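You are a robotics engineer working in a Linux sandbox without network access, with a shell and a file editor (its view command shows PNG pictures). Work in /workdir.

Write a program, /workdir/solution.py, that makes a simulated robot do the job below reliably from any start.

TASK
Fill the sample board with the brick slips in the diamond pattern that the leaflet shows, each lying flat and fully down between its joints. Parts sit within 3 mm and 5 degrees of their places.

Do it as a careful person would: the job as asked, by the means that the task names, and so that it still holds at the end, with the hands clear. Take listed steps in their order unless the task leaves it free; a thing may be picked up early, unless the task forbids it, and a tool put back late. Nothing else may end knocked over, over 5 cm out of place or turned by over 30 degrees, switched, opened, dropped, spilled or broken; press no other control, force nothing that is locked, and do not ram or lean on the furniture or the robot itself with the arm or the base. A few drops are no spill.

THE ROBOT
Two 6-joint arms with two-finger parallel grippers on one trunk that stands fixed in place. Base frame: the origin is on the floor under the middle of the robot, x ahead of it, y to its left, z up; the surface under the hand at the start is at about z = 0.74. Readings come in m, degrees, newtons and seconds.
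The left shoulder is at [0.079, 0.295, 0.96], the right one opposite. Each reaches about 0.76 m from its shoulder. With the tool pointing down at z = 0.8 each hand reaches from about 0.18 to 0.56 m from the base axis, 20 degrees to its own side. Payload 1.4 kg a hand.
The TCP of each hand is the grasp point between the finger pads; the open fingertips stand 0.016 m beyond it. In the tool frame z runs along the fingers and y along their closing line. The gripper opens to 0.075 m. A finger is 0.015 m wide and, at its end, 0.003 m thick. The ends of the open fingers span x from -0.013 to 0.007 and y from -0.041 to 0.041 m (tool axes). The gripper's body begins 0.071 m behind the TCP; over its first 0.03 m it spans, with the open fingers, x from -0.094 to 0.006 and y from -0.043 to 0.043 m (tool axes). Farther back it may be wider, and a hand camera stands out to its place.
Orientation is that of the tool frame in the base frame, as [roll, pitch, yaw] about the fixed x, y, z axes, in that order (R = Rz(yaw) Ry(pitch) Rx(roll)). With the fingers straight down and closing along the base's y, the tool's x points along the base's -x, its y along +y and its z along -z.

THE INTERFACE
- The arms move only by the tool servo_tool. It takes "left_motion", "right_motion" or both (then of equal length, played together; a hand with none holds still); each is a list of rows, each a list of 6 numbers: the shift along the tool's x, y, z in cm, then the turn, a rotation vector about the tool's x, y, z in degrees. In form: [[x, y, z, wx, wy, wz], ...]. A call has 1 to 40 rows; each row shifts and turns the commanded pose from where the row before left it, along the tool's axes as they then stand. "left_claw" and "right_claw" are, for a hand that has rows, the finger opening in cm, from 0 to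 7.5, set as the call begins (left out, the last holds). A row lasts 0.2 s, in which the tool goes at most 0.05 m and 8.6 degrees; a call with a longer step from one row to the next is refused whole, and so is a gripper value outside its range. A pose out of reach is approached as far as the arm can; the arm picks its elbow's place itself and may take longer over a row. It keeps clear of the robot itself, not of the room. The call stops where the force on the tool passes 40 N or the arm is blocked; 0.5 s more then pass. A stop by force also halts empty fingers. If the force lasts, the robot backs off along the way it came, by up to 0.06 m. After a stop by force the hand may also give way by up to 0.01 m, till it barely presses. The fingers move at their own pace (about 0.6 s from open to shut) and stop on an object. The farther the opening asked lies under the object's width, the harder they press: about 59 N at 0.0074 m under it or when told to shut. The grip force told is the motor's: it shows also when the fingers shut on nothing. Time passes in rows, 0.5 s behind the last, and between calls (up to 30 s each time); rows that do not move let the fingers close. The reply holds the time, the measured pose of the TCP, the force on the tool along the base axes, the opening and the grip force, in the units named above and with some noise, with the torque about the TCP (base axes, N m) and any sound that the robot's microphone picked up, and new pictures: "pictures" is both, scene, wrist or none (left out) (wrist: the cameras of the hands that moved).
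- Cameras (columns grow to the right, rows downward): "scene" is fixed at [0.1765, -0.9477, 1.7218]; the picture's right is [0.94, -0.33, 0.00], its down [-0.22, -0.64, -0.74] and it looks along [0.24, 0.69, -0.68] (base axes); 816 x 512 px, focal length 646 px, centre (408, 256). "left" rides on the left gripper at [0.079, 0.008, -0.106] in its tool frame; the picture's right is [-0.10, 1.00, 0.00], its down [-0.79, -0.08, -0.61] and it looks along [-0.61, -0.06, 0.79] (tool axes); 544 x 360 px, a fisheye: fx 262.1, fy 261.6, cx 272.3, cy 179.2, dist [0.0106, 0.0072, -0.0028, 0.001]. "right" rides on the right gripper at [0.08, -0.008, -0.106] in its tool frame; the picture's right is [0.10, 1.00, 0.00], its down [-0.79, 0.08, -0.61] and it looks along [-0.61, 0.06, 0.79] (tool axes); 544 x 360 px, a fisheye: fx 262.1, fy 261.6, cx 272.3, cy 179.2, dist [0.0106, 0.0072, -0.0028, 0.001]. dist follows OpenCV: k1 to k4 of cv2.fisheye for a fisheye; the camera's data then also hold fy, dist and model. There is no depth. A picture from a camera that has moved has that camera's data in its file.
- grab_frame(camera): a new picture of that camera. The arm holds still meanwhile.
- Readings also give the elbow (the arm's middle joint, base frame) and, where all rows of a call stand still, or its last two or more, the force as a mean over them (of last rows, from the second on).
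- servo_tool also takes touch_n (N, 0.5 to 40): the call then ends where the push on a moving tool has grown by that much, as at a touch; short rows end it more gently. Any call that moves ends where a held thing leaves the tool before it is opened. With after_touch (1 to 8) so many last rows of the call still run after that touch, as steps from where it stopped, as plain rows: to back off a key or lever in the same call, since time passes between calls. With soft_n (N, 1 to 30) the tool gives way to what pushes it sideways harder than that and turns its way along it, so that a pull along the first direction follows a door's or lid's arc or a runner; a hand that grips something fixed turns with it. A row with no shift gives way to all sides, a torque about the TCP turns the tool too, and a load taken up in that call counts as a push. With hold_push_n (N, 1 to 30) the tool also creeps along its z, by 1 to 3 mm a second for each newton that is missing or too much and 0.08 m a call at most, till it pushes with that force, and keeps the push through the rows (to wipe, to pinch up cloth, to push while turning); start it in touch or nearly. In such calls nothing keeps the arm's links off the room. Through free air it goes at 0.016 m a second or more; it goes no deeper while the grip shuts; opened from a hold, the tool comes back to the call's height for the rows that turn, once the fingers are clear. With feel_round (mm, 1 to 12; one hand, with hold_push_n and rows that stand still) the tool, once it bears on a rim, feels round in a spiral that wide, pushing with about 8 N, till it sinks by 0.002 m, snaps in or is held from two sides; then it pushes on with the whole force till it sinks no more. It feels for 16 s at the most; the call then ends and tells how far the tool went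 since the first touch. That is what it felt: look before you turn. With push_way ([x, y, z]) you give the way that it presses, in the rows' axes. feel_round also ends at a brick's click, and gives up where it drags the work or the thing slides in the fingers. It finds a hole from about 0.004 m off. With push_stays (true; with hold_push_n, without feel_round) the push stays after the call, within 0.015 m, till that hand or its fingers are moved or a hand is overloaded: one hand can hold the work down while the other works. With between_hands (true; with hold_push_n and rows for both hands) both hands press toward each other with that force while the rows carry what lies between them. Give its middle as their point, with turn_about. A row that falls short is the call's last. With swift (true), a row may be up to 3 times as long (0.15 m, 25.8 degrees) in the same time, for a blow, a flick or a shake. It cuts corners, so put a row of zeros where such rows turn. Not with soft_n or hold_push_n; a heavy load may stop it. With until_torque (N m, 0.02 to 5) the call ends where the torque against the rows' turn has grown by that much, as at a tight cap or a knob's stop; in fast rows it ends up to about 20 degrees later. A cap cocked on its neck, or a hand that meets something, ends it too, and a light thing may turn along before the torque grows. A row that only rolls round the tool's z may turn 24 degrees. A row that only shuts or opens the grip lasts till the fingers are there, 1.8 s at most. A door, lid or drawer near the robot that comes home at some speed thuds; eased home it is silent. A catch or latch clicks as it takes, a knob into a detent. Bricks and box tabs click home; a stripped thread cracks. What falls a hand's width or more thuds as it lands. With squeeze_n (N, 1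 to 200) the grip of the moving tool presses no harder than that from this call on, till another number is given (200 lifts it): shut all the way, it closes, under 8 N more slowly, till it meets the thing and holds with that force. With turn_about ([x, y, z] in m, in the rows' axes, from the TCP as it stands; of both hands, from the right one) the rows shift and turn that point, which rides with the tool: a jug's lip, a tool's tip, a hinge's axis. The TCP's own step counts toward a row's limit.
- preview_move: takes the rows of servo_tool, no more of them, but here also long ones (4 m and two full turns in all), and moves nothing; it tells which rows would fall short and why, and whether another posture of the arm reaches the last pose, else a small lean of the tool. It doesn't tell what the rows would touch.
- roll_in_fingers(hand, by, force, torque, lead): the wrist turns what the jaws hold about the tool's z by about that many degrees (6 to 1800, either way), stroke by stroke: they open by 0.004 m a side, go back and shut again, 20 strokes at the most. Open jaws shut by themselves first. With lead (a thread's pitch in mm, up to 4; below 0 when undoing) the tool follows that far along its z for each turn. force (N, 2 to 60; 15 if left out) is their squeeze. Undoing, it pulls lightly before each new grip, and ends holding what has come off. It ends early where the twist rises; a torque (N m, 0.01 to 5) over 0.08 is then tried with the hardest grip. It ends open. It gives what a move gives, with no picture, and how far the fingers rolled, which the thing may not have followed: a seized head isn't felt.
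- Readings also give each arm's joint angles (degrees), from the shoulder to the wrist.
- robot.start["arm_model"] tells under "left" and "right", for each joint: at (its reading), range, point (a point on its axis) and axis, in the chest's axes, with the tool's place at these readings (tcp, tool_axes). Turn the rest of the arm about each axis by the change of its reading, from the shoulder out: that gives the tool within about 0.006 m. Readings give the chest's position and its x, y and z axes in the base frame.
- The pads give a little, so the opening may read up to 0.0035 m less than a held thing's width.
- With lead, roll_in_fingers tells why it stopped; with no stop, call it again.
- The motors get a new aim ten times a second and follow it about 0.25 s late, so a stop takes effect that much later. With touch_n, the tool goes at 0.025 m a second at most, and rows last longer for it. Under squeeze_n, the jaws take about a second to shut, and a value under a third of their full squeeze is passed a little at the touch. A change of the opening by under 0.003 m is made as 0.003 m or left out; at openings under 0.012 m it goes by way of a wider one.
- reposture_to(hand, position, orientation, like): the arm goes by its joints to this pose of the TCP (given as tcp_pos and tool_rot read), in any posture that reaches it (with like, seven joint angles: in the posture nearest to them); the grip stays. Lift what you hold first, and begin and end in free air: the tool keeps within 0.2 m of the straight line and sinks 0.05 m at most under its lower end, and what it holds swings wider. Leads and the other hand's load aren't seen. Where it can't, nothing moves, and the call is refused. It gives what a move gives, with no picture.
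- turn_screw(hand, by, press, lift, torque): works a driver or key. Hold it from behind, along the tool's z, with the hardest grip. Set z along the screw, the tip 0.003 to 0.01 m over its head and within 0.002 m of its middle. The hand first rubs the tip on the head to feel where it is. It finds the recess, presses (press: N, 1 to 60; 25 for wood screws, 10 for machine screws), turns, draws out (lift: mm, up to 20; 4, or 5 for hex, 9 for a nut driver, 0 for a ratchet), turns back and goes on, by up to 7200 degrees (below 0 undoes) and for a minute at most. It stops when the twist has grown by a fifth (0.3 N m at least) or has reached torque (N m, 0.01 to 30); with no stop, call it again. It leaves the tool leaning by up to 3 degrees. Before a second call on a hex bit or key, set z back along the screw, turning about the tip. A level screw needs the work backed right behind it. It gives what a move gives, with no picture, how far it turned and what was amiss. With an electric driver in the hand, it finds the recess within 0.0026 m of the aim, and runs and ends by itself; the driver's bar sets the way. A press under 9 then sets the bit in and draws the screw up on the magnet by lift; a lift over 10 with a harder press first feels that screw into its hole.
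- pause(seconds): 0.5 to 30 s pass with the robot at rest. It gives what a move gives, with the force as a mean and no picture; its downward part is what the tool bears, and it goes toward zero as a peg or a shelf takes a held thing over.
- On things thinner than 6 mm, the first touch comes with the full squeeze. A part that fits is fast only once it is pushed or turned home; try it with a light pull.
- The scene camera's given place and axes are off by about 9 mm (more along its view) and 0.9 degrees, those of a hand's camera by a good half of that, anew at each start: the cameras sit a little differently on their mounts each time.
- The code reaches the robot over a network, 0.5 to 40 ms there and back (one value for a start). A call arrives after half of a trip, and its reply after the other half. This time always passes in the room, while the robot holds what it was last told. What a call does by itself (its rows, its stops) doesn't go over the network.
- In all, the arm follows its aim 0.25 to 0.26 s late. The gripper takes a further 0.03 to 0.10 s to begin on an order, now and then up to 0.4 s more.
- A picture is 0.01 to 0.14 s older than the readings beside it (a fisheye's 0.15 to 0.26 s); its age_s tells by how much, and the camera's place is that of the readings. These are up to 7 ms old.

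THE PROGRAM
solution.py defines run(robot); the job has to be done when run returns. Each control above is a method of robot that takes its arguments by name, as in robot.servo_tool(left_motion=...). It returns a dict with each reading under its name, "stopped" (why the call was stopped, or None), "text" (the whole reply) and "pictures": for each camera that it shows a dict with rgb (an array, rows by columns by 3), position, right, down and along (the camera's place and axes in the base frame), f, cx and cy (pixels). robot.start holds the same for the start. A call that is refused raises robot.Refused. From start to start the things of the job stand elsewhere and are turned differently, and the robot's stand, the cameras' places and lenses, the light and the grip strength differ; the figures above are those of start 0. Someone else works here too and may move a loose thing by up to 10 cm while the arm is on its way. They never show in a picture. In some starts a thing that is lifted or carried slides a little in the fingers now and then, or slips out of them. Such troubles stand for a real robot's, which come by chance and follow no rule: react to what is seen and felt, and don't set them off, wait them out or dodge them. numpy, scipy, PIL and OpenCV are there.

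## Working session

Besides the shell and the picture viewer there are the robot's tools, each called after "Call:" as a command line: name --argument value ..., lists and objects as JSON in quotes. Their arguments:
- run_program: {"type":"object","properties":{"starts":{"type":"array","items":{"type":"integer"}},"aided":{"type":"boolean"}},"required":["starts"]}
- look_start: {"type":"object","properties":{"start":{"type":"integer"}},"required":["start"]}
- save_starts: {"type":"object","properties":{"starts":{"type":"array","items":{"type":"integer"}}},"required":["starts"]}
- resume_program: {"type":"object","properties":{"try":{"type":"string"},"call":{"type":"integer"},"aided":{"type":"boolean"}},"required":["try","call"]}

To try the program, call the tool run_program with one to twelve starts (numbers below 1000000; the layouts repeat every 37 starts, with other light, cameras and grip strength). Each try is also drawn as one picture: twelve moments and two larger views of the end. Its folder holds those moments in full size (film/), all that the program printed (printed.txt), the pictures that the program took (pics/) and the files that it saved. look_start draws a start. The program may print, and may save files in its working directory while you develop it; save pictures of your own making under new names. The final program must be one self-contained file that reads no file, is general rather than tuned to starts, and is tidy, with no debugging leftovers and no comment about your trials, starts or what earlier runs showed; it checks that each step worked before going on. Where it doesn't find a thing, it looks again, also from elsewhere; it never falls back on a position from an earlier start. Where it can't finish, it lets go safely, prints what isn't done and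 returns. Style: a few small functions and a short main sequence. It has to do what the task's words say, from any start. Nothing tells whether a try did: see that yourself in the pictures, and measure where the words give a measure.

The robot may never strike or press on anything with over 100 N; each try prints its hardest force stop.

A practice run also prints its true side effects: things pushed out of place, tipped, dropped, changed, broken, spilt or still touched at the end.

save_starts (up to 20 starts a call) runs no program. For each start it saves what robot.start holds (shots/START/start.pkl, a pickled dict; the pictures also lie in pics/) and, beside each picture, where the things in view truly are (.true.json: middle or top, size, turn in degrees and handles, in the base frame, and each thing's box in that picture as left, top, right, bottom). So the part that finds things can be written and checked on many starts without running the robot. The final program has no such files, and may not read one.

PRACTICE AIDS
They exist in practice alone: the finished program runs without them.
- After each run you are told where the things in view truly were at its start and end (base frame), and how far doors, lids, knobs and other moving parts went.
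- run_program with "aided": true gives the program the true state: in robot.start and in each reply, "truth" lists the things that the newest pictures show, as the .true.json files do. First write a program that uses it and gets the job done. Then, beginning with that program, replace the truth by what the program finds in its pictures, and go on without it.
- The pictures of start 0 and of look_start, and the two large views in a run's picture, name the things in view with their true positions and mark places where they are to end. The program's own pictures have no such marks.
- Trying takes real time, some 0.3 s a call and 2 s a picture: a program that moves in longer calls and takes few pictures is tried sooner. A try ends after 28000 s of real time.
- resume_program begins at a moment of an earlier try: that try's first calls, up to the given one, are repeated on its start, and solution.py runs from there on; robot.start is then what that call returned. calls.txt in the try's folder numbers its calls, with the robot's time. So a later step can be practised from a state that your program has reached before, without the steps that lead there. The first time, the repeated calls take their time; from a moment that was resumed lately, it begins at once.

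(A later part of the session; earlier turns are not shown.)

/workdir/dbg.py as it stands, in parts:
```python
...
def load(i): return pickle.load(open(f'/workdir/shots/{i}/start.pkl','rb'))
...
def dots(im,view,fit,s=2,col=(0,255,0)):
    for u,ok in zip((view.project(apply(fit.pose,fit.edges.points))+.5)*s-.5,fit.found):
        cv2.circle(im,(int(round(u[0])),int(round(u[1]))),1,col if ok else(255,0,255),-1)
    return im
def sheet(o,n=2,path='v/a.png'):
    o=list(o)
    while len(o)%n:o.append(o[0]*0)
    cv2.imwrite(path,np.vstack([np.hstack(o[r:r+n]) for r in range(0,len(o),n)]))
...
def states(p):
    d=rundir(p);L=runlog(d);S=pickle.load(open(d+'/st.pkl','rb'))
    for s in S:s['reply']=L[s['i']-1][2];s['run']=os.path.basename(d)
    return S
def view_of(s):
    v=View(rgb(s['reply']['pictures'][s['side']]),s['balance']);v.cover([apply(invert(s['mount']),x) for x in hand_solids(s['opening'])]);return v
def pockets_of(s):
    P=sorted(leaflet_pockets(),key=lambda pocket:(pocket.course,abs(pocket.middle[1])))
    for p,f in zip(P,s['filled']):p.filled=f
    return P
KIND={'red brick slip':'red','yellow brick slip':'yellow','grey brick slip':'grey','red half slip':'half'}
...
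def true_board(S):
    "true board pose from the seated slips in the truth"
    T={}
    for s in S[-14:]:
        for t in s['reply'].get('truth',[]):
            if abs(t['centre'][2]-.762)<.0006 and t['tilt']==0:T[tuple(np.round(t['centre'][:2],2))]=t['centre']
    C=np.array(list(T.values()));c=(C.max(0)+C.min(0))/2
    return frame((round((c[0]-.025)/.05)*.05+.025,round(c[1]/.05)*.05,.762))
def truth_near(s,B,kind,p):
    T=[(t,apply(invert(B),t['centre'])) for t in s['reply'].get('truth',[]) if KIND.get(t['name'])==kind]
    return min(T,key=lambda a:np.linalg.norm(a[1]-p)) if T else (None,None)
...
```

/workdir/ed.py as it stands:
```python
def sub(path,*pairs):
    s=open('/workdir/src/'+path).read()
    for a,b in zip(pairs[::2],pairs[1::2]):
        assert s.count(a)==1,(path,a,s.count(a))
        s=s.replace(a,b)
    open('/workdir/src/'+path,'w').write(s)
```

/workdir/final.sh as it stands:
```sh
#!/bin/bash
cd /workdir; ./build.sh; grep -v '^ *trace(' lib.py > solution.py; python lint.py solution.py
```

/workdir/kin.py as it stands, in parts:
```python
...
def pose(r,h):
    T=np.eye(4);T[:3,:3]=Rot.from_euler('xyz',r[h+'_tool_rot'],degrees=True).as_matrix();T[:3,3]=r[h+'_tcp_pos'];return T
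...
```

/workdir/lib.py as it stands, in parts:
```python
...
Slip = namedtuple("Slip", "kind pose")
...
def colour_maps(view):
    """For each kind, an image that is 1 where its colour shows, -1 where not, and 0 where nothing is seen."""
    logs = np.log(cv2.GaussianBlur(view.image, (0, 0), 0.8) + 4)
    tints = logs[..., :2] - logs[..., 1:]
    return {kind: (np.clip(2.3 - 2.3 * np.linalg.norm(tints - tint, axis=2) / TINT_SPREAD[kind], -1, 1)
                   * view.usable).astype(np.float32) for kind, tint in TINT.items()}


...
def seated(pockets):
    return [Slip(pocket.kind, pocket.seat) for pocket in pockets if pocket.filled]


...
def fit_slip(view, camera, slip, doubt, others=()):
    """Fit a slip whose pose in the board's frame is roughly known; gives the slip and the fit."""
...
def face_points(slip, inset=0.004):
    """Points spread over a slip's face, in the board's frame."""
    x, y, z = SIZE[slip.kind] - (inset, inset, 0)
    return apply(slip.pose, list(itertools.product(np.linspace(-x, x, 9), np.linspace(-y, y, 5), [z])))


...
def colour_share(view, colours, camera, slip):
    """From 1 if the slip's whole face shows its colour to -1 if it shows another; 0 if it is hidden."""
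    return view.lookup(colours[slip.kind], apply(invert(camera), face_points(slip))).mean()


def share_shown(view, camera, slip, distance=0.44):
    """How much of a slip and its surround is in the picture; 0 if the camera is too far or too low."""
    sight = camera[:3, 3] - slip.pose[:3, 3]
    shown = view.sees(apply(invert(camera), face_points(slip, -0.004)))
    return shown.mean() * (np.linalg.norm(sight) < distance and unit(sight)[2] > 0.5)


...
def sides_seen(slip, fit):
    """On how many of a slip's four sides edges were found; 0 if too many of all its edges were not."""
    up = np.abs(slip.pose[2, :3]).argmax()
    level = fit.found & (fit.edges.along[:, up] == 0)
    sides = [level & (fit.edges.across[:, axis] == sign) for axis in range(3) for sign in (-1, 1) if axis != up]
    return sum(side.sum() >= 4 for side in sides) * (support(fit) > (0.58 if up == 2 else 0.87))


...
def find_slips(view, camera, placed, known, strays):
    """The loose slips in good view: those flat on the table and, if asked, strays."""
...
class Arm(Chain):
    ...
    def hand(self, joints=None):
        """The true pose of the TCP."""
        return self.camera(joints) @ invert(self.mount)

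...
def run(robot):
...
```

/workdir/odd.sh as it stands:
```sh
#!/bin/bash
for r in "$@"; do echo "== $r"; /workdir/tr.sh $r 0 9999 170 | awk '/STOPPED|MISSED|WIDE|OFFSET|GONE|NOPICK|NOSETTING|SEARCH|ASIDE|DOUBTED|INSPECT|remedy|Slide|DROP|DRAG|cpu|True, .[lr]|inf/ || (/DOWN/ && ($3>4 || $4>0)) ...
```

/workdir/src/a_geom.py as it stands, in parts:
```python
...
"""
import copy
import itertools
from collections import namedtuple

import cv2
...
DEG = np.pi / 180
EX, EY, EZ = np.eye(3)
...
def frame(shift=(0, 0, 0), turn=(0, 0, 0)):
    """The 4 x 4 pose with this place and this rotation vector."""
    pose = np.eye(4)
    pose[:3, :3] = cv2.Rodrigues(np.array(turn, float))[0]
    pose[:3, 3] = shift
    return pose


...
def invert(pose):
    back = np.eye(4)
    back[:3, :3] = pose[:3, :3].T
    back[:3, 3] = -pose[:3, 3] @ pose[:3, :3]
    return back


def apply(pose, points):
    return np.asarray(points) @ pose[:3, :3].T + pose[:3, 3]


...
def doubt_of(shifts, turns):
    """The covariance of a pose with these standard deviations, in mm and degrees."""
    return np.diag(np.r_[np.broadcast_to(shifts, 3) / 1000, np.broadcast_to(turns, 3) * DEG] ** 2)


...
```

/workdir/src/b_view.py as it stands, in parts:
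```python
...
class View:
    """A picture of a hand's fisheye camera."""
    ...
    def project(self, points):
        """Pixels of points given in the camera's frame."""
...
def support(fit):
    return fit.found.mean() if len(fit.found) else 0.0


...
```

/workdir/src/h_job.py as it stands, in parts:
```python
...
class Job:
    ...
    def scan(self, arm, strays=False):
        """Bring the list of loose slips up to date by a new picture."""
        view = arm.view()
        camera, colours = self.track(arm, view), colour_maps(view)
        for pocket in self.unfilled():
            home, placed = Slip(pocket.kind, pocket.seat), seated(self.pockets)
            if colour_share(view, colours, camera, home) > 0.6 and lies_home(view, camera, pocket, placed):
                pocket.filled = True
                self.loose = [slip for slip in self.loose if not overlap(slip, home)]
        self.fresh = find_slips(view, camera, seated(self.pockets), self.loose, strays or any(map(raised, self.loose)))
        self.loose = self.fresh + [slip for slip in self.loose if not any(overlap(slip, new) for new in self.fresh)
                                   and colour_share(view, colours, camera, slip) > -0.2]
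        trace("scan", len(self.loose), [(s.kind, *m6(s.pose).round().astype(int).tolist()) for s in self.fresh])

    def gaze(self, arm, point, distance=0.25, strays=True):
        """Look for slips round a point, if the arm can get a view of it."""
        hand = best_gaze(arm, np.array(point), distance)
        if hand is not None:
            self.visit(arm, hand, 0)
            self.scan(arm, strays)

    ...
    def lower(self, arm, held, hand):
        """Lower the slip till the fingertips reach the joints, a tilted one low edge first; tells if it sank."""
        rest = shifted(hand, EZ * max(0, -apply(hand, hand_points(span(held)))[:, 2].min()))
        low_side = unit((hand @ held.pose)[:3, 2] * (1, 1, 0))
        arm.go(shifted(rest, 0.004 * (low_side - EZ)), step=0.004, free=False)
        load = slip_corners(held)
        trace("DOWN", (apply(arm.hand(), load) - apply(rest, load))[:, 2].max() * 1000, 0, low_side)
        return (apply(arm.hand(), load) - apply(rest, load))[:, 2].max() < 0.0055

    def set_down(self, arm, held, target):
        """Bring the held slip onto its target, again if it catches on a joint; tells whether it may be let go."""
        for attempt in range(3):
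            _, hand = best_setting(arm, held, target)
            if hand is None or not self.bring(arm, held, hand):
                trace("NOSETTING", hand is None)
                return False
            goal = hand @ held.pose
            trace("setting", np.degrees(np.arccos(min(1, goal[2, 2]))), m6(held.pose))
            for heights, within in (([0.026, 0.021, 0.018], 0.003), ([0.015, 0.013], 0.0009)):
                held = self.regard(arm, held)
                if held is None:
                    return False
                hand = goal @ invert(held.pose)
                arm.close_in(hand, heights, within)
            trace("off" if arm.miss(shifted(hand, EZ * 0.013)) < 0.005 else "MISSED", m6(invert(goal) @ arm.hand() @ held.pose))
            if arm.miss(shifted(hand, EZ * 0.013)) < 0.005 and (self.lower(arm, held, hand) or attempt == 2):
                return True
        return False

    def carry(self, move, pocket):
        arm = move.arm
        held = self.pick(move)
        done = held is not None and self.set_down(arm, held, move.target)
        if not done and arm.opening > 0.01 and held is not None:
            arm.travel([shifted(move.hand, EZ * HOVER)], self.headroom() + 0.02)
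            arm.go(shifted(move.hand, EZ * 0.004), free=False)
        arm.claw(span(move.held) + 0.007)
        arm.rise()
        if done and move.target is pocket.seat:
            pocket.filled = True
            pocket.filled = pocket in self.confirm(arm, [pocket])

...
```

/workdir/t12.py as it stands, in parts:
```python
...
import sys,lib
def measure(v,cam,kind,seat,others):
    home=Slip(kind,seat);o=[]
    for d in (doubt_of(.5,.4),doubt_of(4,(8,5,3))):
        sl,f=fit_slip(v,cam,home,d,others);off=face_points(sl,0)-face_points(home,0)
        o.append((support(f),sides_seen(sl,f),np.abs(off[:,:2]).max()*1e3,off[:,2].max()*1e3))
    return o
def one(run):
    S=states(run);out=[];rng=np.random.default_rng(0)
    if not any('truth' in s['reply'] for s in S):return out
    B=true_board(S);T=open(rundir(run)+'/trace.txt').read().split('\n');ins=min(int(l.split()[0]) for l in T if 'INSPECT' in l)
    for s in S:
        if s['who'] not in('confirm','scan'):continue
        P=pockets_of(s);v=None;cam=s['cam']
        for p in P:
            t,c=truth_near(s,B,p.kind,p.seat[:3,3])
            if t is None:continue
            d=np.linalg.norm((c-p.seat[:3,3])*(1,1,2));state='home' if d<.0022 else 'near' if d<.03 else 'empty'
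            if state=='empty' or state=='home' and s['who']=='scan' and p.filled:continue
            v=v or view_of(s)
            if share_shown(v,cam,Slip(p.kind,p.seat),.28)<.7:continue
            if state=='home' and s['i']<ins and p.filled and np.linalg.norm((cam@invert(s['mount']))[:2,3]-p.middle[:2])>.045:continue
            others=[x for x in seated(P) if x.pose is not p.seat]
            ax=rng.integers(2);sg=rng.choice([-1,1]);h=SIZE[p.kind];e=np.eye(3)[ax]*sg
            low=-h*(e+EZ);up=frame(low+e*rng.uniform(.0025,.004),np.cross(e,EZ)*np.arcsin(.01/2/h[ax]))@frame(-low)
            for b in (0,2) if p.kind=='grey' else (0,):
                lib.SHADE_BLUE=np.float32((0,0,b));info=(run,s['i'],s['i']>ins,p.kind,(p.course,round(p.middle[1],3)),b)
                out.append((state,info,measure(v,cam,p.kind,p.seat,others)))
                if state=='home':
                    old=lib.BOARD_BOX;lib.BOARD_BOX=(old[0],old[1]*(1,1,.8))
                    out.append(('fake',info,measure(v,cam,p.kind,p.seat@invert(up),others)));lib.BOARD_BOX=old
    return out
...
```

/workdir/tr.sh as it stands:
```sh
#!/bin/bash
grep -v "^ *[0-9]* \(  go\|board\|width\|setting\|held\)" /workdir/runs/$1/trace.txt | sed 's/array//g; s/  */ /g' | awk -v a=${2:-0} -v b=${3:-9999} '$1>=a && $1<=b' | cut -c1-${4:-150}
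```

```bash
cd /workdir && cp final_v2.py solution.py; ./odd.sh 048_start35 048_start72 048_start109 048_start146; ./tr.sh 048_start35 230 800 130 | grep -v "scan [0-9]* \[\]" | head -120
```

```text
== 048_start35
229 STOPPED stopped in row 8 (right hand): the held thing left the tool; the commanded pose is now the measured one []
230 GONE
290 CHOSE remedy 0.000 [-60.6 -58. 0.4 3.6 -4. 90.7] True [ -0. -11. -0.]
290 ASIDE
295 CHOSE grey 3 3.853 ('Slide', False, 'left', ([188.4, 265.7, -15.5, 0.3, -0.1, 74. ]))
300 DRAG [-0.1 -0.2 2.4 -0.7 0.8 0.1] [-21.5 53.3 -2.3] [-22.2 53.6 0. ] [3.2, -3.9, 9.2]
326 DOWN 16.762 0 [ 0.1 -0.3 0. ]
338 DOWN 17.058 0 [ 0.2 -0.4 0. ]
350 DOWN 16.693 0 [ 0.3 -0.4 0. ]
356 CHOSE remedy 0.000 [-60.6 -51.7 18.1 0.4 -1.6 91. ] True [ -0. -16.9 -0. ]
364 CHOSE grey 3 inf None
364 SEARCH
401 CHOSE remedy 0.000 [-65.7 -53.7 13.6 1.7 -1.3 88.4] True [ 20.1 0. 0. ]
401 ASIDE
403 CHOSE grey 3 inf None
403 CHOSE grey 3 inf None
403 SEARCH
443 ASIDE
445 CHOSE grey 3 inf None
510 DOWN 4.319 0 [-0. 0. 0.]
558 INSPECT
571 CHOSE grey 3 inf None
571 SEARCH
608 CHOSE remedy 0.000 [-60.3 -50.5 15.5 -1. 4.8 90.8] True [ 14.5 0. 0. ]
608 ASIDE
610 CHOSE remedy 0.000 [-56.2 -55.9 17.9 -3.3 -5.6 89. ] True [-18.4 -0. -0. ]
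610 ASIDE
613 SEARCH
653 ASIDE
655 INSPECT
670 SEARCH
707 CHOSE remedy 0.000 [-68.2 -49.4 9.7 4.9 -1.4 85. ] True [ 25.9 0. 0. ]
707 ASIDE
709 CHOSE grey 3 inf None
709 CHOSE grey 3 inf None
709 SEARCH
727 WIDE 0.653 274 [ 0. 5. -1.8 0.2 0.2 -0.1]
749 ASIDE
751 CHOSE grey 3 inf None
751 INSPECT
767 cpu 594.285
== 048_start72
259 CHOSE grey 3 3.701 ('Slide', False, 'left', ([190.1, 267.6, -13.7, 0. , 0.1, 74.3]))
259 ASIDE
262 CHOSE grey 3 3.712 ('Slide', False, 'left', ([190.6, 264.5, -13.6, -0.2, -0.2, 73.6]))
267 DRAG [ 2.4 3.1 2.8 -1. 0.7 -0.4] [-23.2 56.9 -3.3] [-22.2 53.6 0. ] [2.8, -4.6, 9.1]
403 INSPECT
419 cpu 84.771
== 048_start109
279 CHOSE grey 3 3.202 ('Slide', False, 'left', ([191.2, 267.1, -11.7, -0.1, -0.1, 73.7]))
284 DRAG [ 1. 2.8 2.8 -1.3 1.1 -0.5] [-21.9 56.4 -3. ] [-22.2 53.6 0. ] [2.9, -4.6, 10.1]
426 INSPECT
442 cpu 71.627
== 048_start146
125 DOWN 11.875 0 [ 0.1 0.2 0. ]
287 CHOSE grey 3 3.750 ('Slide', False, 'left', ([190.8, 266.4, -15.3, -0.5, 0.1, 74. ]))
287 ASIDE
290 CHOSE grey 3 3.700 ('Slide', False, 'left', ([190.5, 265.5, -13.1, -0.4, -0.3, 73.7]))
295 DRAG [ 1.8 0.2 1.5 -1.1 0.5 -0.2] [-23.5 54. -1.9] [-22.2 53.6 0. ] [3.9, -4.6, 9.4]
432 INSPECT
446 cpu 83.625
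230 GONE
235 scan 9 [('grey', -118, -271, -14, 0, 0, 87), ('grey', -43, -259, -13, 0, 0, 104)]
235 CHOSE grey 2 -0.030 ('Carry', False, 'right', ([ -43.3, -259.5, -13. , 0. , -0.1, 104.3]))
237 scan 9 [('grey', -43, -261, -13, 0, 0, 104), ('grey', -118, -273, -14, 0, 1, 86)]
237 CHOSE grey 2 -0.231 ('Carry', False, 'right', ([ -43.5, -261.2, -12.7, -0.4, 0.5, 103.7]))
253 off [ 0.2 -0.2 13.1 -0.1 -0.2 0.1]
254 DOWN -0.065 0 [ 0.1 0. 0. ]
257 CHECK grey 2 0.110 4 0.806 True 1.930 0.646
257 CHOSE grey 3 0.235 ('Carry', False, 'right', ([-117.7, -273.2, -13.7, -0.3, 0.5, 86.4]))
260 scan 8 [('half', 49, -373, -13, 0, 0, 126), ('grey', -120, -272, -14, 0, 0, 87), ('red', -140, -420, -12, 0, 0, 88)]
260 CHOSE grey 3 -0.560 ('Carry', False, 'right', ([-119.9, -272.2, -14. , -0.1, 0.2, 86.7]))
278 off [ 0.6 -0.7 12.5 -0.1 -0.1 0. ]
279 DOWN 0.295 0 [ 0. -0. 0.]
284 scan 7 [('grey', -60, -56, 1, -3, 0, 89)]
286 scan 7 [('grey', -61, -58, 0, 4, -4, 91)]
290 CHOSE remedy 0.000 [-60.6 -58. 0.4 3.6 -4. 90.7] True [ -0. -11. -0.]
290 ASIDE
292 CHOSE grey 3 0.815 ('Carry', False, 'left', ([184.2, 271.1, -12.6, 0.2, 0.1, 73.8]))
295 scan 6 [('half', 53, 369, -13, 0, 0, -112), ('grey', 188, 266, -15, 0, 0, 74)]
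295 CHOSE grey 3 3.853 ('Slide', False, 'left', ([188.4, 265.7, -15.5, 0.3, -0.1, 74. ]))
300 DRAG [-0.1 -0.2 2.4 -0.7 0.8 0.1] [-21.5 53.3 -2.3] [-22.2 53.6 0. ] [3.2, -3.9, 9.2]
303 scan 6 [('grey', 176, 313, -12, 0, 0, 74), ('yellow', -125, 274, -12, 0, 0, 103), ('half', 56, 371, -13, 0, 0, 68)]
303 CHOSE grey 3 -0.468 ('Carry', False, 'left', ([176. , 312.7, -12.1, -0.1, 0.1, 73.8]))
305 scan 6 [('half', 56, 372, -14, 0, 0, -112), ('grey', 176, 314, -14, 0, 0, 74)]
305 CHOSE grey 3 -0.697 ('Carry', False, 'left', ([175.9, 314.5, -13.9, -0.1, 0.2, 74.3]))
325 off [-0.6 -1. 17.7 -0.1 0.1 0.1]
326 DOWN 16.762 0 [ 0.1 -0.3 0. ]
337 off [-0.2 0.6 17.9 -0.3 0.3 -0. ]
338 DOWN 17.058 0 [ 0.2 -0.4 0. ]
349 off [-0.2 0.4 17.6 -0. 0.1 0. ]
350 DOWN 16.693 0 [ 0.3 -0.4 0. ]
353 CHECK grey 3 -0.055 4 0.776 True 2.913 17.978
356 scan 6 [('grey', -61, -52, 18, 0, -2, 91)]
356 CHOSE remedy 0.000 [-60.6 -51.7 18.1 0.4 -1.6 91. ] True [ -0. -16.9 -0. ]
364 scan 6 [('grey', 32, 31, 4, 6, -9, 4)]
364 CHOSE grey 3 inf None
364 SEARCH
366 scan 7 [('grey', -55, -56, 11, -14, 6, 95)]
368 scan 7 [('yellow', -125, 273, -11, 0, 0, 103)]
370 scan 7 [('half', 53, 370, -13, 0, 0, 68), ('red', -113, 438, -12, 0, 0, 95)]
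374 scan 7 [('yellow', -125, 273, -13, 0, 0, 103)]
376 scan 7 [('yellow', -127, 273, -13, 0, 0, 103), ('red', -111, 440, -13, 0, 0, 94)]
382 scan 7 [('half', 55, 371, -13, 0, 0, -112), ('yellow', -126, 273, -12, 0, 0, 103)]
385 scan 7 [('grey', -58, -50, 6, 1, -11, 90)]
389 scan 7 [('half', 52, -375, -13, 0, 0, 127), ('red', -138, -422, -11, 0, 0, 88)]
391 scan 7 [('grey', -62, -54, 15, 3, 0, 89)]
395 scan 7 [('red', -136, -422, -13, 0, 0, 88)]
397 scan 7 [('grey', -66, -54, 14, 2, -1, 88)]
401 scan 7 [('half', 54, -375, -12, 0, 0, 126)]
401 CHOSE remedy 0.000 [-65.7 -53.7 13.6 1.7 -1.3 88.4] True [ 20.1 0. 0. ]
401 ASIDE
403 CHOSE grey 3 inf None
403 CHOSE grey 3 inf None
403 SEARCH
405 scan 7 [('grey', -59, -47, 15, -10, 6, 88)]
409 scan 7 [('half', 53, -374, -12, 0, 0, 127), ('red', -137, -422, -12, 0, 0, 88)]
411 scan 7 [('grey', -62, -54, 15, 3, -1, 89)]
415 scan 7 [('red', -137, -422, -13, 0, 0, 88)]
417 scan 7 [('grey', -65, -54, 13, 2, -2, 88)]
421 scan 7 [('half', 55, -376, -12, 0, 0, 126)]
426 scan 7 [('yellow', -125, 274, -11, 0, 0, 103)]
428 scan 7 [('half', 53, 370, -13, 0, 0, 68), ('red', -113, 439, -12, 0, 0, 95)]
432 scan 7 [('yellow', -125, 273, -13, 0, 0, 103)]
434 scan 7 [('yellow', -126, 273, -13, 0, 0, 103), ('red', -111, 440, -13, 0, 0, 94), ('half', 54, 371, -13, 0, 0, 68)]
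440 scan 7 [('half', 55, 371, -13, 0, 0, -112), ('yellow', -125, 274, -12, 0, 0, 103), ('red', -108, 441, -11, 0, 0, 93)]
440 CHOSE grey 3 -2.869 ('Carry', False, 'right', ([-65.5, -53.5, 13.3, 1.6, -1.6, 88.2]))
443 ASIDE
445 CHOSE grey 3 inf None
445 CHOSE half 3 -0.109 ('Carry', False, 'right', ([ 54.5, -375.6, -11.6, -0.1, -0.2, 126.4]))
447 scan 6 [('half', 53, -376, -12, 0, 0, 126)]
447 CHOSE half 3 -0.907 ('Carry', False, 'right', ([ 53.4, -375.6, -11.6, -0.3, 0.2, 126. ]))
462 off [ 0.3 -0.7 13.1 -0.2 -0. -0. ]
463 DOWN 0.031 0 [-0. -0.1 0. ]
466 CHECK half 3 -0.137 4 0.923 False 0.064 0.095
466 CHOSE half 3 -0.110 ('Carry', False, 'left', ([ 55.2, 371.2, -12.6, -0.2, -0.1, -112.1]))
469 scan 5 [('red', -115, 437, -13, 0, 0, 95), ('half', 52, 367, -13, 0, 0, 68)]
469 CHOSE half 3 -0.904 ('Carry', False, 'left', ([ 52. , 367.4, -13.4, 0.1, -0.1, 67.8]))
485 off [-0.2 -0. 12.3 -0. 0. -0.1]
486 DOWN 0.782 0 [-0. -0. 0.]
489 CHECK half 3 0.138 4 1.000 False 0.182 0.243
489 CHOSE yellow 4 0.249 ('Carry', False, 'left', ([-124.7, 274.4, -11.7, -0.2, 0.2, 103.3]))
491 scan 4 [('yellow', -126, 274, -13, 0, 0, 103)]
491 CHOSE yellow 4 -0.548 ('Carry', False, 'left', ([-126.1, 273.9, -12.6, -0. , 0.2, 103.1]))
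509 off [ 0.2 -0.1 11.4 0.2 0.1 0.1]
510 DOWN 4.319 0 [-0. 0. 0.]
513 CHECK yellow 4 0.000 4 0.970 False 0.315 0.175
513 CHOSE red 4 0.273 ('Carry', False, 'right', ([-136.6, -422.2, -13.1, -0. , 0.1, 87.9]))
516 scan 3 [('red', -138, -422, -13, 0, 0, 88)]
516 CHOSE red 4 -0.525 ('Carry', False, 'right', ([-137.7, -421.5, -13.1, -0.1, 0.1, 87.8]))
531 off [ 0.3 0. 12.3 -0.1 -0.1 -0.1]
532 DOWN 0.264 0 [ 0. -0. 0.]
535 CHECK red 4 -0.110 4 0.939 False 0.262 0.403
535 CHOSE red 4 0.229 ('Carry', False, 'left', ([-114.7, 436.8, -13.2, 0.2, 0.5, 94.6]))
538 scan 2 [('red', -114, 437, -13, 0, 0, 94)]
538 CHOSE red 4 -0.572 ('Carry', False, 'left', ([-114. , 436.9, -13.4, -0.1, 0.3, 94.4]))
554 off [-0.3 0.2 13.2 0.2 0.1 0.2]
555 DOWN 0.424 0 [-0.1 -0.2 0. ]
558 CHECK red 4 0.110 4 0.955 False 0.278 0.239
558 INSPECT
560 CHECK yellow 0 0.000 4 0.986 False 0.215 0.321
562 CHECK red 0 0.110 4 0.935 False 0.351 0.035
562 CHECK grey 1 0.055 3 0.979 False 0.686 0.207
562 CHECK half 1 0.138 4 1.000 True 0.479 1.672
562 CHECK grey 2 0.110 4 0.955 True 0.802 -0.350
562 CHECK half 3 0.138 4 0.929 False 0.336 -0.027
564 CHECK red 0 -0.110 4 0.955 False 0.076 0.203
564 CHECK grey 1 -0.055 4 0.879 False 0.333 -0.274
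564 CHECK grey 1 0.055 4 0.814 False 0.379 0.118
564 CHECK half 1 -0.137 4 0.956 False 0.405 0.195
566 CHECK yellow 4 0.000 4 0.969 False 0.230 0.416
568 CHECK red 4 0.110 4 0.969 False 0.158 0.372
571 CHECK grey 2 -0.110 4 0.859 False 0.438 0.014
571 CHECK half 3 -0.137 4 0.964 False 0.392 0.273
571 CHECK red 4 -0.110 4 0.986 False 0.233 0.152
571 CHOSE grey 3 inf None
571 SEARCH
573 scan 2 [('grey', -56, -51, 9, 2, -8, 89)]
579 scan 2 [('grey', -60, -51, 16, -1, 5, 91)]
608 CHOSE remedy 0.000 [-60.3 -50.5 15.5 -1. 4.8 90.8] True [ 14.5 0. 0. ]
608 ASIDE
```

```bash
cd /workdir && cat > an54.py <<'E'
from dbg import *
import sys,lib,copy
np.set_printoptions(precision=1,suppress=True,linewidth=220)
S=states('048_start35');B=true_board(states('047_start35'));o=[]
def lift(v,b):
    w=copy.copy(v);w.image=v.image+np.float32((0,0,b));return w
for s in S:
    if s['who']=='regard' or not 280<s['i']<293:continue
    v=view_of(s);cam=s['cam'];P=pockets_of(s)
    for p in P:
        if p.kind!='grey' or p.course!=3 or p.middle[1]>0:continue
        t,c=truth_near(s,B,'grey',p.seat[:3,3])
        print(s['i'],s['who'],c*1e3,t['tilt'],t['yaw'],'cam',cam[:3,3]*1e3,'shown',share_shown(v,cam,Slip(p.kind,p.seat),.28),'share',colour_share(v,colour_maps(v),cam,Slip(p.kind,p.seat)))
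        for b in(0,2,4,6):
            home=Slip(p.kind,p.seat);others=[x for x in seated(P) if x.pose is not p.seat];txt=''
            for n,d in enumerate((doubt_of(.5,.4),doubt_of(4,(8,5,3)))):
                sl,f=fit_slip(lift(v,b),cam,home,d,others);off=face_points(sl,0)-face_points(home,0)
                txt+=' | sup %.2f sides %d lat %.1f z %.1f'%(support(f),sides_seen(sl,f),np.abs(off[:,:2]).max()*1e3,off[:,2].max()*1e3)
                if b==0 and n==0:
                    im=np.clip(255*(v.image[...,::-1]/255.)**.45,0,255).astype(np.uint8);im=cv2.resize(im,None,fx=4,fy=4,interpolation=cv2.INTER_CUBIC);dots(im,v,f,4)
                    u=(v.project(apply(invert(cam),p.middle))*4).astype(int);x0=max(0,u[0]-250);y0=max(0,u[1]-380);o.append(im[y0:y0+700,x0:x0+500])
            print('    ',b,txt)
sheet(o,3)
E
python an54.py
```

```text
282 confirm [-60. -55.   0.] 0 90.0 cam [ -55.4 -135.4  175.9] shown 1.0 share -0.12328485
     0  | sup 0.48 sides 0 lat 0.4 z -0.1 | sup 0.73 sides 3 lat 1.0 z 1.5
     2  | sup 0.70 sides 3 lat 0.4 z -0.1 | sup 0.85 sides 4 lat 0.8 z 0.8
     4  | sup 0.77 sides 4 lat 0.5 z -0.2 | sup 0.83 sides 4 lat 0.8 z 1.0
     6  | sup 0.76 sides 4 lat 0.6 z -0.2 | sup 0.80 sides 4 lat 0.7 z 0.3
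284 scan [-60. -55.   0.] 0 90.0 cam [ -58.8 -122.8  230.6] shown 1.0 share 0.52244884
     0  | sup 0.86 sides 4 lat 0.8 z -0.2 | sup 0.87 sides 4 lat 1.0 z 0.2
     2  | sup 0.92 sides 4 lat 0.7 z -0.1 | sup 0.89 sides 4 lat 1.0 z 0.7
     4  | sup 0.89 sides 4 lat 0.6 z -0.1 | sup 0.90 sides 4 lat 1.0 z 0.2
     6  | sup 0.89 sides 4 lat 0.6 z -0.1 | sup 0.89 sides 4 lat 1.0 z 0.4
286 scan [-60. -55.   0.] 0 90.0 cam [ -81.6 -205.9  259.8] shown 0.0 share 0.82444525
     0  | sup 0.92 sides 4 lat 0.4 z 0.2 | sup 0.96 sides 4 lat 0.6 z 0.3
     2  | sup 0.94 sides 4 lat 0.4 z -0.0 | sup 0.98 sides 4 lat 0.5 z -0.4
     4  | sup 0.96 sides 4 lat 0.4 z -0.1 | sup 0.96 sides 4 lat 0.5 z -0.0
     6  | sup 0.96 sides 4 lat 0.5 z -0.1 | sup 0.96 sides 4 lat 0.6 z 0.2
288 scan [-60. -55.   0.] 0 90.0 cam [-100.2 -278.2  240.8] shown 0.0 share 0.50474054
     0  | sup 0.84 sides 2 lat 0.5 z 0.2 | sup 0.82 sides 2 lat 1.1 z 0.3
     2  | sup 0.84 sides 2 lat 0.5 z 0.0 | sup 0.82 sides 2 lat 1.1 z 0.1
     4  | sup 0.86 sides 2 lat 0.5 z -0.1 | sup 0.89 sides 2 lat 1.3 z 0.1
     6  | sup 0.92 sides 2 lat 0.5 z -0.2 | sup 0.92 sides 2 lat 1.1 z -0.4
290 scan [-60. -55.   0.] 0 90.0 cam [-121.9 -358.3  285.5] shown 0.0 share 0.3374769
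     0  | sup 0.76 sides 2 lat 0.6 z 0.2 | sup 0.90 sides 2 lat 2.2 z 1.0
     2  | sup 0.79 sides 2 lat 0.6 z 0.1 | sup 0.90 sides 2 lat 2.1 z 0.5
     4  | sup 0.87 sides 2 lat 0.7 z -0.1 | sup 1.00 sides 2 lat 2.1 z -0.1
     6  | sup 0.93 sides 2 lat 0.7 z -0.2 | sup 0.93 sides 2 lat 2.0 z -0.5
292 scan [-60. -55.   0.] 0 90.0 cam [ -59.2 -121.5  211. ] shown 0.9777777777777777 share 0.25066447
     0  | sup 0.88 sides 4 lat 0.7 z -0.2 | sup 0.88 sides 4 lat 0.9 z 1.6
     2  | sup 0.89 sides 4 lat 0.6 z -0.2 | sup 0.92 sides 4 lat 1.0 z 1.1
     4  | sup 0.89 sides 4 lat 0.5 z -0.1 | sup 0.89 sides 4 lat 0.9 z 1.8
     6  | sup 0.89 sides 4 lat 0.5 z -0.1 | sup 0.91 sides 4 lat 0.9 z 1.7
```

View /workdir/v/a.png

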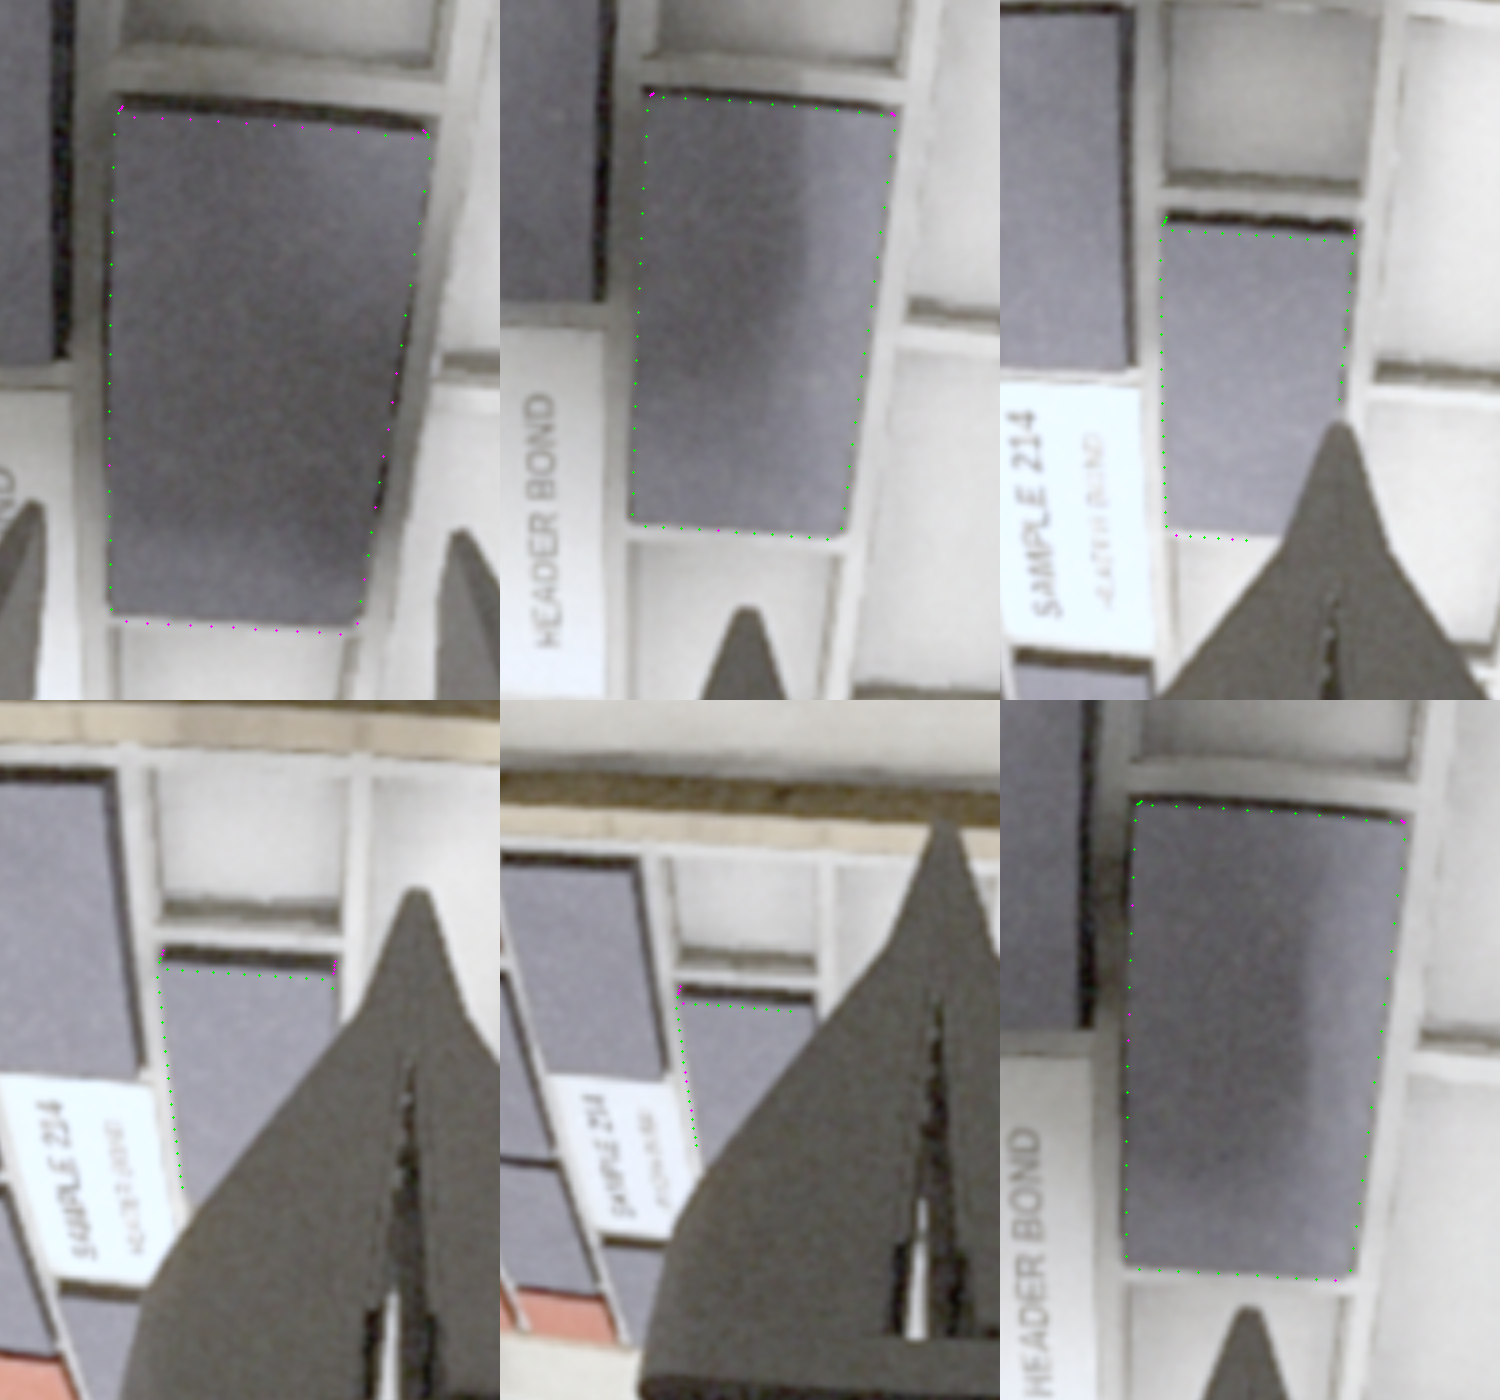

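```bash
cd /workdir && cat > t14.py <<'E'
from dbg import *
import sys,lib,copy
def lift(v,b):
    w=copy.copy(v);w.image=v.image+np.float32((0,0,b));return w
def one(run):
    S=states(run);out=[]
    if not any('truth' in s['reply'] for s in S):return out
    B=true_board(states('047_start35') if run=='048_start35' else S)
    for s in S:
        if s['who'] not in('confirm','scan'):continue
        P=pockets_of(s);v=view_of(s);cam=s['cam'];C=None
        T=[(KIND[t['name']],apply(invert(B),t['centre'])) for t in s['reply'].get('truth',[]) if t['name'] in KIND]
        for p in P:
            home=Slip(p.kind,p.seat)
            if share_shown(v,cam,home,.28)<.7:continue
            d=min([np.linalg.norm((c-p.seat[:3,3])*(1,1,2)) for k,c in T if k==p.kind]+[9]);state='home' if d<.0022 else 'near' if d<.045 else 'empty' if not p.filled else '?'
            C=C or [colour_maps(lift(v,b)) for b in(0,2,3)]
            out.append((run,s['i'],p.kind,state,[colour_share(v,c,cam,home) for c in C]))
    return out
if __name__=='__main__':
    from multiprocessing import Pool
    R=[os.path.basename(d) for d in sorted(glob.glob('runs/03[3489]_*')+glob.glob('runs/04[378]_*')) if os.path.exists(d+'/st.pkl')][::-1]
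    with Pool(2) as P:O=sum(P.map(one,R,1),[])
    pickle.dump(O,open('t14.pkl','wb'))
    for k in('grey','red','yellow','half'):
        for st,q in(('home',[0,.5,2,10,50]),('empty',[50,90,98,99.5,100])):
            a=np.array([o[4] for o in O if o[2]==k and o[3]==st])
            print(k,st,len(a),*[np.percentile(a[:,j],q) for j in range(3 if k=='grey' else 1)])
E
python - <<'E'
s=open('/workdir/t12.py').read()
s=s.replace("def measure","import copy\ndef lift(v,b):\n    w=copy.copy(v);w.image=v.image+np.float32((0,0,b));return w\ndef measure").replace("(0,2) if","(0,2,3,4) if").replace("lib.SHADE_BLUE=np.float32((0,0,b));","w=lift(v,b);").replace("measure(v,cam,p.kind","measure(w,cam,p.kind").replace("04[37]_","04[378]_").replace("B=true_board(S);","B=true_board(states('047_start35') if run=='048_start35' else S);")
open('/workdir/t12.py','w').write(s)
E
cat > t13.py <<'E'
import pickle,numpy as np,collections as C
O=[o for o in pickle.load(open('t12.pkl','rb')) if o[1][3]=='grey']
def rule(m,z=5,least=.5):
    a,b=m;f=b if b[0]>a[0]+.04 else a
    return f[1]==4 and f[2]<3 and f[3]<z and a[0]>least
for bs in((0,),(2,),(3,),(4,),(0,4)):
  for kw in({},dict(z=6,least=0)):
    G=C.defaultdict(bool)
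    for o in O:
        if o[1][5] in bs:G[(o[0],)+o[1][:5]]|=rule(o[2],**kw)
    def c(st,f=lambda k:1):
        v=[g for k,g in G.items() if k[0]==st and f(k)];return '%d/%d'%(sum(v),len(v))
    print(bs,kw,'home confirm',c('home',lambda k:not k[3]),'inspect',c('home',lambda k:k[3]),'35:',c('home',lambda k:k[1].endswith('t35')),'near',c('near'),'fake',c('fake'))
E
export OMP_NUM_THREADS=1 OPENBLAS_NUM_THREADS=1; time python t14.py; time python t12.py && python t13.py
```

```text
grey home 1105 [-0.47 -0.07  0.26  0.75  0.99] [0.35 0.54 0.64 0.8  1.  ] [0.48 0.62 0.71 0.82 1.  ]
grey empty 346 [-1.   -0.78 -0.66 -0.6  -0.6 ] [-0.95 -0.74 -0.63 -0.57 -0.56] [-0.88 -0.67 -0.58 -0.51 -0.5 ]
red home 452 [0.29 0.54 0.64 0.76 1.  ]
red empty 259 [-1.   -0.87 -0.67 -0.62 -0.62]
yellow home 245 [0.27 0.35 0.69 0.84 1.  ]
yellow empty 31 [-0.96 -0.82 -0.73 -0.73 -0.73]
half home 691 [0.34 0.64 0.74 0.88 1.  ]
half empty 307 [-1.   -0.89 -0.78 -0.7  -0.64]
(0,) {} home confirm 146/168 inspect 292/357 35: 43/95 near 0/11 fake 7/525
(0,) {'z': 6, 'least': 0} home confirm 149/168 inspect 294/357 35: 44/95 near 0/11 fake 19/525
(2,) {} home confirm 146/168 inspect 282/357 35: 49/95 near 0/11 fake 3/525
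(2,) {'z': 6, 'least': 0} home confirm 149/168 inspect 297/357 35: 52/95 near 1/11 fake 15/525
(3,) {} home confirm 147/168 inspect 278/357 35: 50/95 near 0/11 fake 8/525
(3,) {'z': 6, 'least': 0} home confirm 148/168 inspect 292/357 35: 54/95 near 0/11 fake 17/525
(4,) {} home confirm 141/168 inspect 272/357 35: 47/95 near 0/11 fake 7/525
(4,) {'z': 6, 'least': 0} home confirm 143/168 inspect 281/357 35: 49/95 near 1/11 fake 16/525
(0, 4) {} home confirm 150/168 inspect 301/357 35: 51/95 near 0/11 fake 13/525
(0, 4) {'z': 6, 'least': 0} home confirm 152/168 inspect 303/357 35: 52/95 near 1/11 fake 32/525
real	1m12.125s
user	1m47.606s
sys	0m32.341s

real	1m32.507s
user	2m58.462s
sys	0m2.461s
```

```bash
cd /workdir && cat > t15.py <<'E'
from dbg import *
import sys,lib,copy,time
def lift(v,b):
    w=copy.copy(v);w.image=v.image+np.float32((0,0,b));return w
V=((0,4),(3,0))
def one(run):
    S=states(run);out=[]
    if not any('truth' in s['reply'] for s in S):return out
    B=true_board(states('047_start35') if run=='048_start35' else S)
    for n,s in enumerate(S):
        if s['who']!='scan' or run=='048_start35' and s['i']>330 or run=='039_start134' and s['i']>500:continue
        if n%2==0 and not run.endswith('t35'):continue
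        P=pockets_of(s);v=view_of(s);cam=s['cam'];loose=[Slip(*x) for x in s['loose']]
        T=[(KIND[t['name']],apply(invert(B),t['centre']),t) for t in s['reply'].get('truth',[]) if t['name'] in KIND]
        L=[x for x in T if not any(np.linalg.norm(x[1]-y.pose[:3,3])<.004 for y in seated(P))]
        strays=any(x[1][2]>-.008 for x in L) or n%3==0
        for b in V:
            lib.View.blued=lambda self:lift(self,b[1]);t0=time.time()
            F=find_slips(lift(v,b[0]),cam,seated(P),loose,strays);out.append((run,s['i'],b,'t','',time.time()-t0))
            for f in F:
                m=[x for x in L if x[0]==f.kind and np.linalg.norm(x[1]-f.pose[:3,3])<.015]
                out.append((run,s['i'],b,'tp' if m else 'fp',f.kind,(f.pose[:3,3]-(m[0][1] if m else 0))*1e3))
            for k,c,t in L:
                sl=Slip(k,frame(c,EZ*t['yaw']*DEG))
                if share_shown(v,cam,sl)>.85 and not any(k==f.kind and np.linalg.norm(c-f.pose[:3,3])<.015 for f in F):
                    out.append((run,s['i'],b,'fn',k,c*1e3))
    return out
if __name__=='__main__':
    from multiprocessing import Pool
    import collections as C
    R=[os.path.basename(d) for d in sorted(glob.glob('runs/03[89]_*')+glob.glob('runs/04[378]_*')) if os.path.exists(d+'/st.pkl')][::-1]
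    with Pool(2) as P:O=sum(P.map(one,R,1),[])
    pickle.dump(O,open('t15.pkl','wb'))
    for b in V:print(b,'time %.0f'%sum(o[5] for o in O if o[2]==b and o[3]=='t'),sorted(C.Counter((o[4],o[3]) for o in O if o[2]==b).items()),np.std([o[5] for o in O if o[2]==b and o[3]=='tp' and o[4]=='grey'],0))
    for o in O:
        if o[3]=='fp' or o[3]=='fn' and o[4]=='grey':print(o[:5],o[5].round())
E
export OMP_NUM_THREADS=1 OPENBLAS_NUM_THREADS=1; time python t15.py
```

```text
Still running in the background as job /tmp/bash_jobs.1000/bfe5bd15d0e2 (pid 12242).
```

```bash
head -c 6000 /tmp/bash_jobs.1000/bfe5bd15d0e2/stdout | cut -c1-300; cat /tmp/bash_jobs.1000/bfe5bd15d0e2/stderr
```

```text
(0, 4) time 1118 [(('', 't'), 518), (('grey', 'fn'), 6), (('grey', 'fp'), 6), (('grey', 'tp'), 405), (('half', 'fn'), 3), (('half', 'fp'), 1), (('half', 'tp'), 296), (('red', 'tp'), 276), (('yellow', 'fn'), 3), (('yellow', 'tp'), 138)] [2.25 2.67 1.07]
(3, 0) time 1139 [(('', 't'), 518), (('grey', 'fn'), 10), (('grey', 'fp'), 9), (('grey', 'tp'), 399), (('half', 'fn'), 2), (('half', 'fp'), 1), (('half', 'tp'), 297), (('red', 'tp'), 280), (('yellow', 'fn'), 2), (('yellow', 'tp'), 141)] [2.3  2.61 1.07]
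('048_start35', 14, (0, 4), 'fn', 'grey') [ -40. -389.  -12.]
('048_start35', 126, (0, 4), 'fp', 'grey') [ 2. -5.  3.]
('048_start35', 126, (3, 0), 'fp', 'grey') [ 2. -5.  2.]
('048_start35', 292, (0, 4), 'fn', 'grey') [-60. -55.   0.]
('048_start146', 30, (0, 4), 'fn', 'grey') [-42. 289. -12.]
('048_start146', 30, (3, 0), 'fn', 'grey') [-42. 289. -12.]
('047_start35', 14, (0, 4), 'fn', 'grey') [ -40. -389.  -12.]
('047_start35', 14, (3, 0), 'fn', 'grey') [ -40. -389.  -12.]
('047_start35', 59, (3, 0), 'fn', 'grey') [ -44. -258.  -12.]
('047_start35', 132, (0, 4), 'fp', 'grey') [ 3. -6.  5.]
('047_start35', 132, (3, 0), 'fp', 'grey') [ 3. -6.  5.]
('047_start35', 272, (3, 0), 'fn', 'grey') [ -44. -258.  -12.]
('047_start35', 384, (3, 0), 'fp', 'grey') [-405. -350.  -12.]
('047_start35', 398, (0, 4), 'fp', 'grey') [ 35. -33.   5.]
('047_start35', 398, (0, 4), 'fn', 'grey') [-59.  52.   6.]
('047_start35', 398, (3, 0), 'fp', 'grey') [ 35. -33.   5.]
('047_start35', 398, (3, 0), 'fp', 'grey') [35. 23.  3.]
('047_start35', 398, (3, 0), 'fn', 'grey') [-59.  52.   6.]
('047_start35', 423, (0, 4), 'fp', 'grey') [-34.  34.  21.]
('047_start35', 423, (3, 0), 'fp', 'grey') [-34.  34.  20.]
('047_start35', 431, (3, 0), 'fp', 'grey') [36. 28. -2.]
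('047_start35', 433, (0, 4), 'fn', 'grey') [-59.  55.   0.]
('047_start35', 433, (3, 0), 'fn', 'grey') [-59.  55.   0.]
('043_start58', 371, (0, 4), 'fp', 'grey') [ 35. -40.  13.]
('043_start58', 371, (3, 0), 'fp', 'grey') [ 35. -40.  13.]
('043_start134', 30, (3, 0), 'fn', 'grey') [-43. 256. -12.]
('039_start60', 30, (3, 0), 'fn', 'grey') [-43. 256. -12.]
('039_start58', 394, (0, 4), 'fp', 'half') [ 45. 394.  -2.]
('039_start58', 394, (3, 0), 'fp', 'half') [ 45. 395.  -1.]
('039_start134', 30, (3, 0), 'fn', 'grey') [-43. 256. -12.]
('038_start60', 352, (0, 4), 'fp', 'grey') [499. 226. -12.]
('038_start60', 352, (3, 0), 'fp', 'grey') [499. 226. -12.]
('038_start23', 30, (3, 0), 'fn', 'grey') [-44. 257. -12.]

real	19m7.743s
user	36m58.034s
sys	0m16.947s
```

```bash
cd /workdir && python - <<'E'
from ed import sub
sub('h_job.py','colour_share(view, colours, camera, home) > 0.6 and','colour_share(view, colours, camera, home) > -0.4 and',
'''a tilted one low edge first; tells if it sank."""''','''a tilted one low edge first; gives its height."""''',
'''        return (apply(arm.hand(), load) - apply(rest, load))[:, 2].max() < 0.0055
''','''        return (apply(arm.hand(), load) - apply(rest, load))[:, 2].max()
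''',
'''        for attempt in range(3):
            _, hand''','''        for highest in (0.0055, 0.0055, 0.013):     # at last it may stay on a joint, but not on another slip
            _, hand''',
'''(self.lower(arm, held, hand) or attempt == 2):''','''self.lower(arm, held, hand) < highest:''',
'''        if not done and arm.opening > 0.01 and held is not None:
''','''        hindered = not done and held is not None and arm.opening > 0.01
        if hindered:
''',
'''        if done and move.target is pocket.seat:
''','''        if hindered:
            self.scan(arm)
            self.gaze(arm, move.target[:3, 3], 0.22)
        elif done and move.target is pocket.seat:
''',
'''    def carry(self, move, pocket):
''','''    def carry(self, move, pocket):
        """Carry a slip to its target; if it can't be laid there, put it back and look what is in the way."""
''')
E
./final.sh; ./mk.sh; sed -n '/def lower/,/def slide/p' src/h_job.py
```

```text
1504 lines
    def lower(self, arm, held, hand):
        """Lower the slip till the fingertips reach the joints, a tilted one low edge first; gives its height."""
        rest = shifted(hand, EZ * max(0, -apply(hand, hand_points(span(held)))[:, 2].min()))
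        low_side = unit((hand @ held.pose)[:3, 2] * (1, 1, 0))
        arm.go(shifted(rest, 0.004 * (low_side - EZ)), step=0.004, free=False)
        load = slip_corners(held)
        trace("DOWN", (apply(arm.hand(), load) - apply(rest, load))[:, 2].max() * 1000, 0, low_side)
        return (apply(arm.hand(), load) - apply(rest, load))[:, 2].max()

    def set_down(self, arm, held, target):
        """Bring the held slip onto its target, again if it catches on a joint; tells whether it may be let go."""
        for highest in (0.0055, 0.0055, 0.013):     # at last it may stay on a joint, but not on another slip
            _, hand = best_setting(arm, held, target)
            if hand is None or not self.bring(arm, held, hand):
                trace("NOSETTING", hand is None)
                return False
            goal = hand @ held.pose
            trace("setting", np.degrees(np.arccos(min(1, goal[2, 2]))), m6(held.pose))
            for heights, within in (([0.026, 0.021, 0.018], 0.003), ([0.015, 0.013], 0.0009)):
                held = self.regard(arm, held)
                if held is None:
                    return False
                hand = goal @ invert(held.pose)
                arm.close_in(hand, heights, within)
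            trace("off" if arm.miss(shifted(hand, EZ * 0.013)) < 0.005 else "MISSED", m6(invert(goal) @ arm.hand() @ held.pose))
            if arm.miss(shifted(hand, EZ * 0.013)) < 0.005 and self.lower(arm, held, hand) < highest:
                return True
        return False

    def carry(self, move, pocket):
        """Carry a slip to its target; if it can't be laid there, put it back and look what is in the way."""
        arm = move.arm
        held = self.pick(move)
        done = held is not None and self.set_down(arm, held, move.target)
        hindered = not done and held is not None and arm.opening > 0.01
        if hindered:
            arm.travel([shifted(move.hand, EZ * HOVER)], self.headroom() + 0.02)
            arm.go(shifted(move.hand, EZ * 0.004), free=False)
        arm.claw(span(move.held) + 0.007)
        arm.rise()
        if hindered:
            self.scan(arm)
            self.gaze(arm, move.target[:3, 3], 0.22)
        elif done and move.target is pocket.seat:
            pocket.filled = True
            pocket.filled = pocket in self.confirm(arm, [pocket])

    def slide(self, move, pocket):
```

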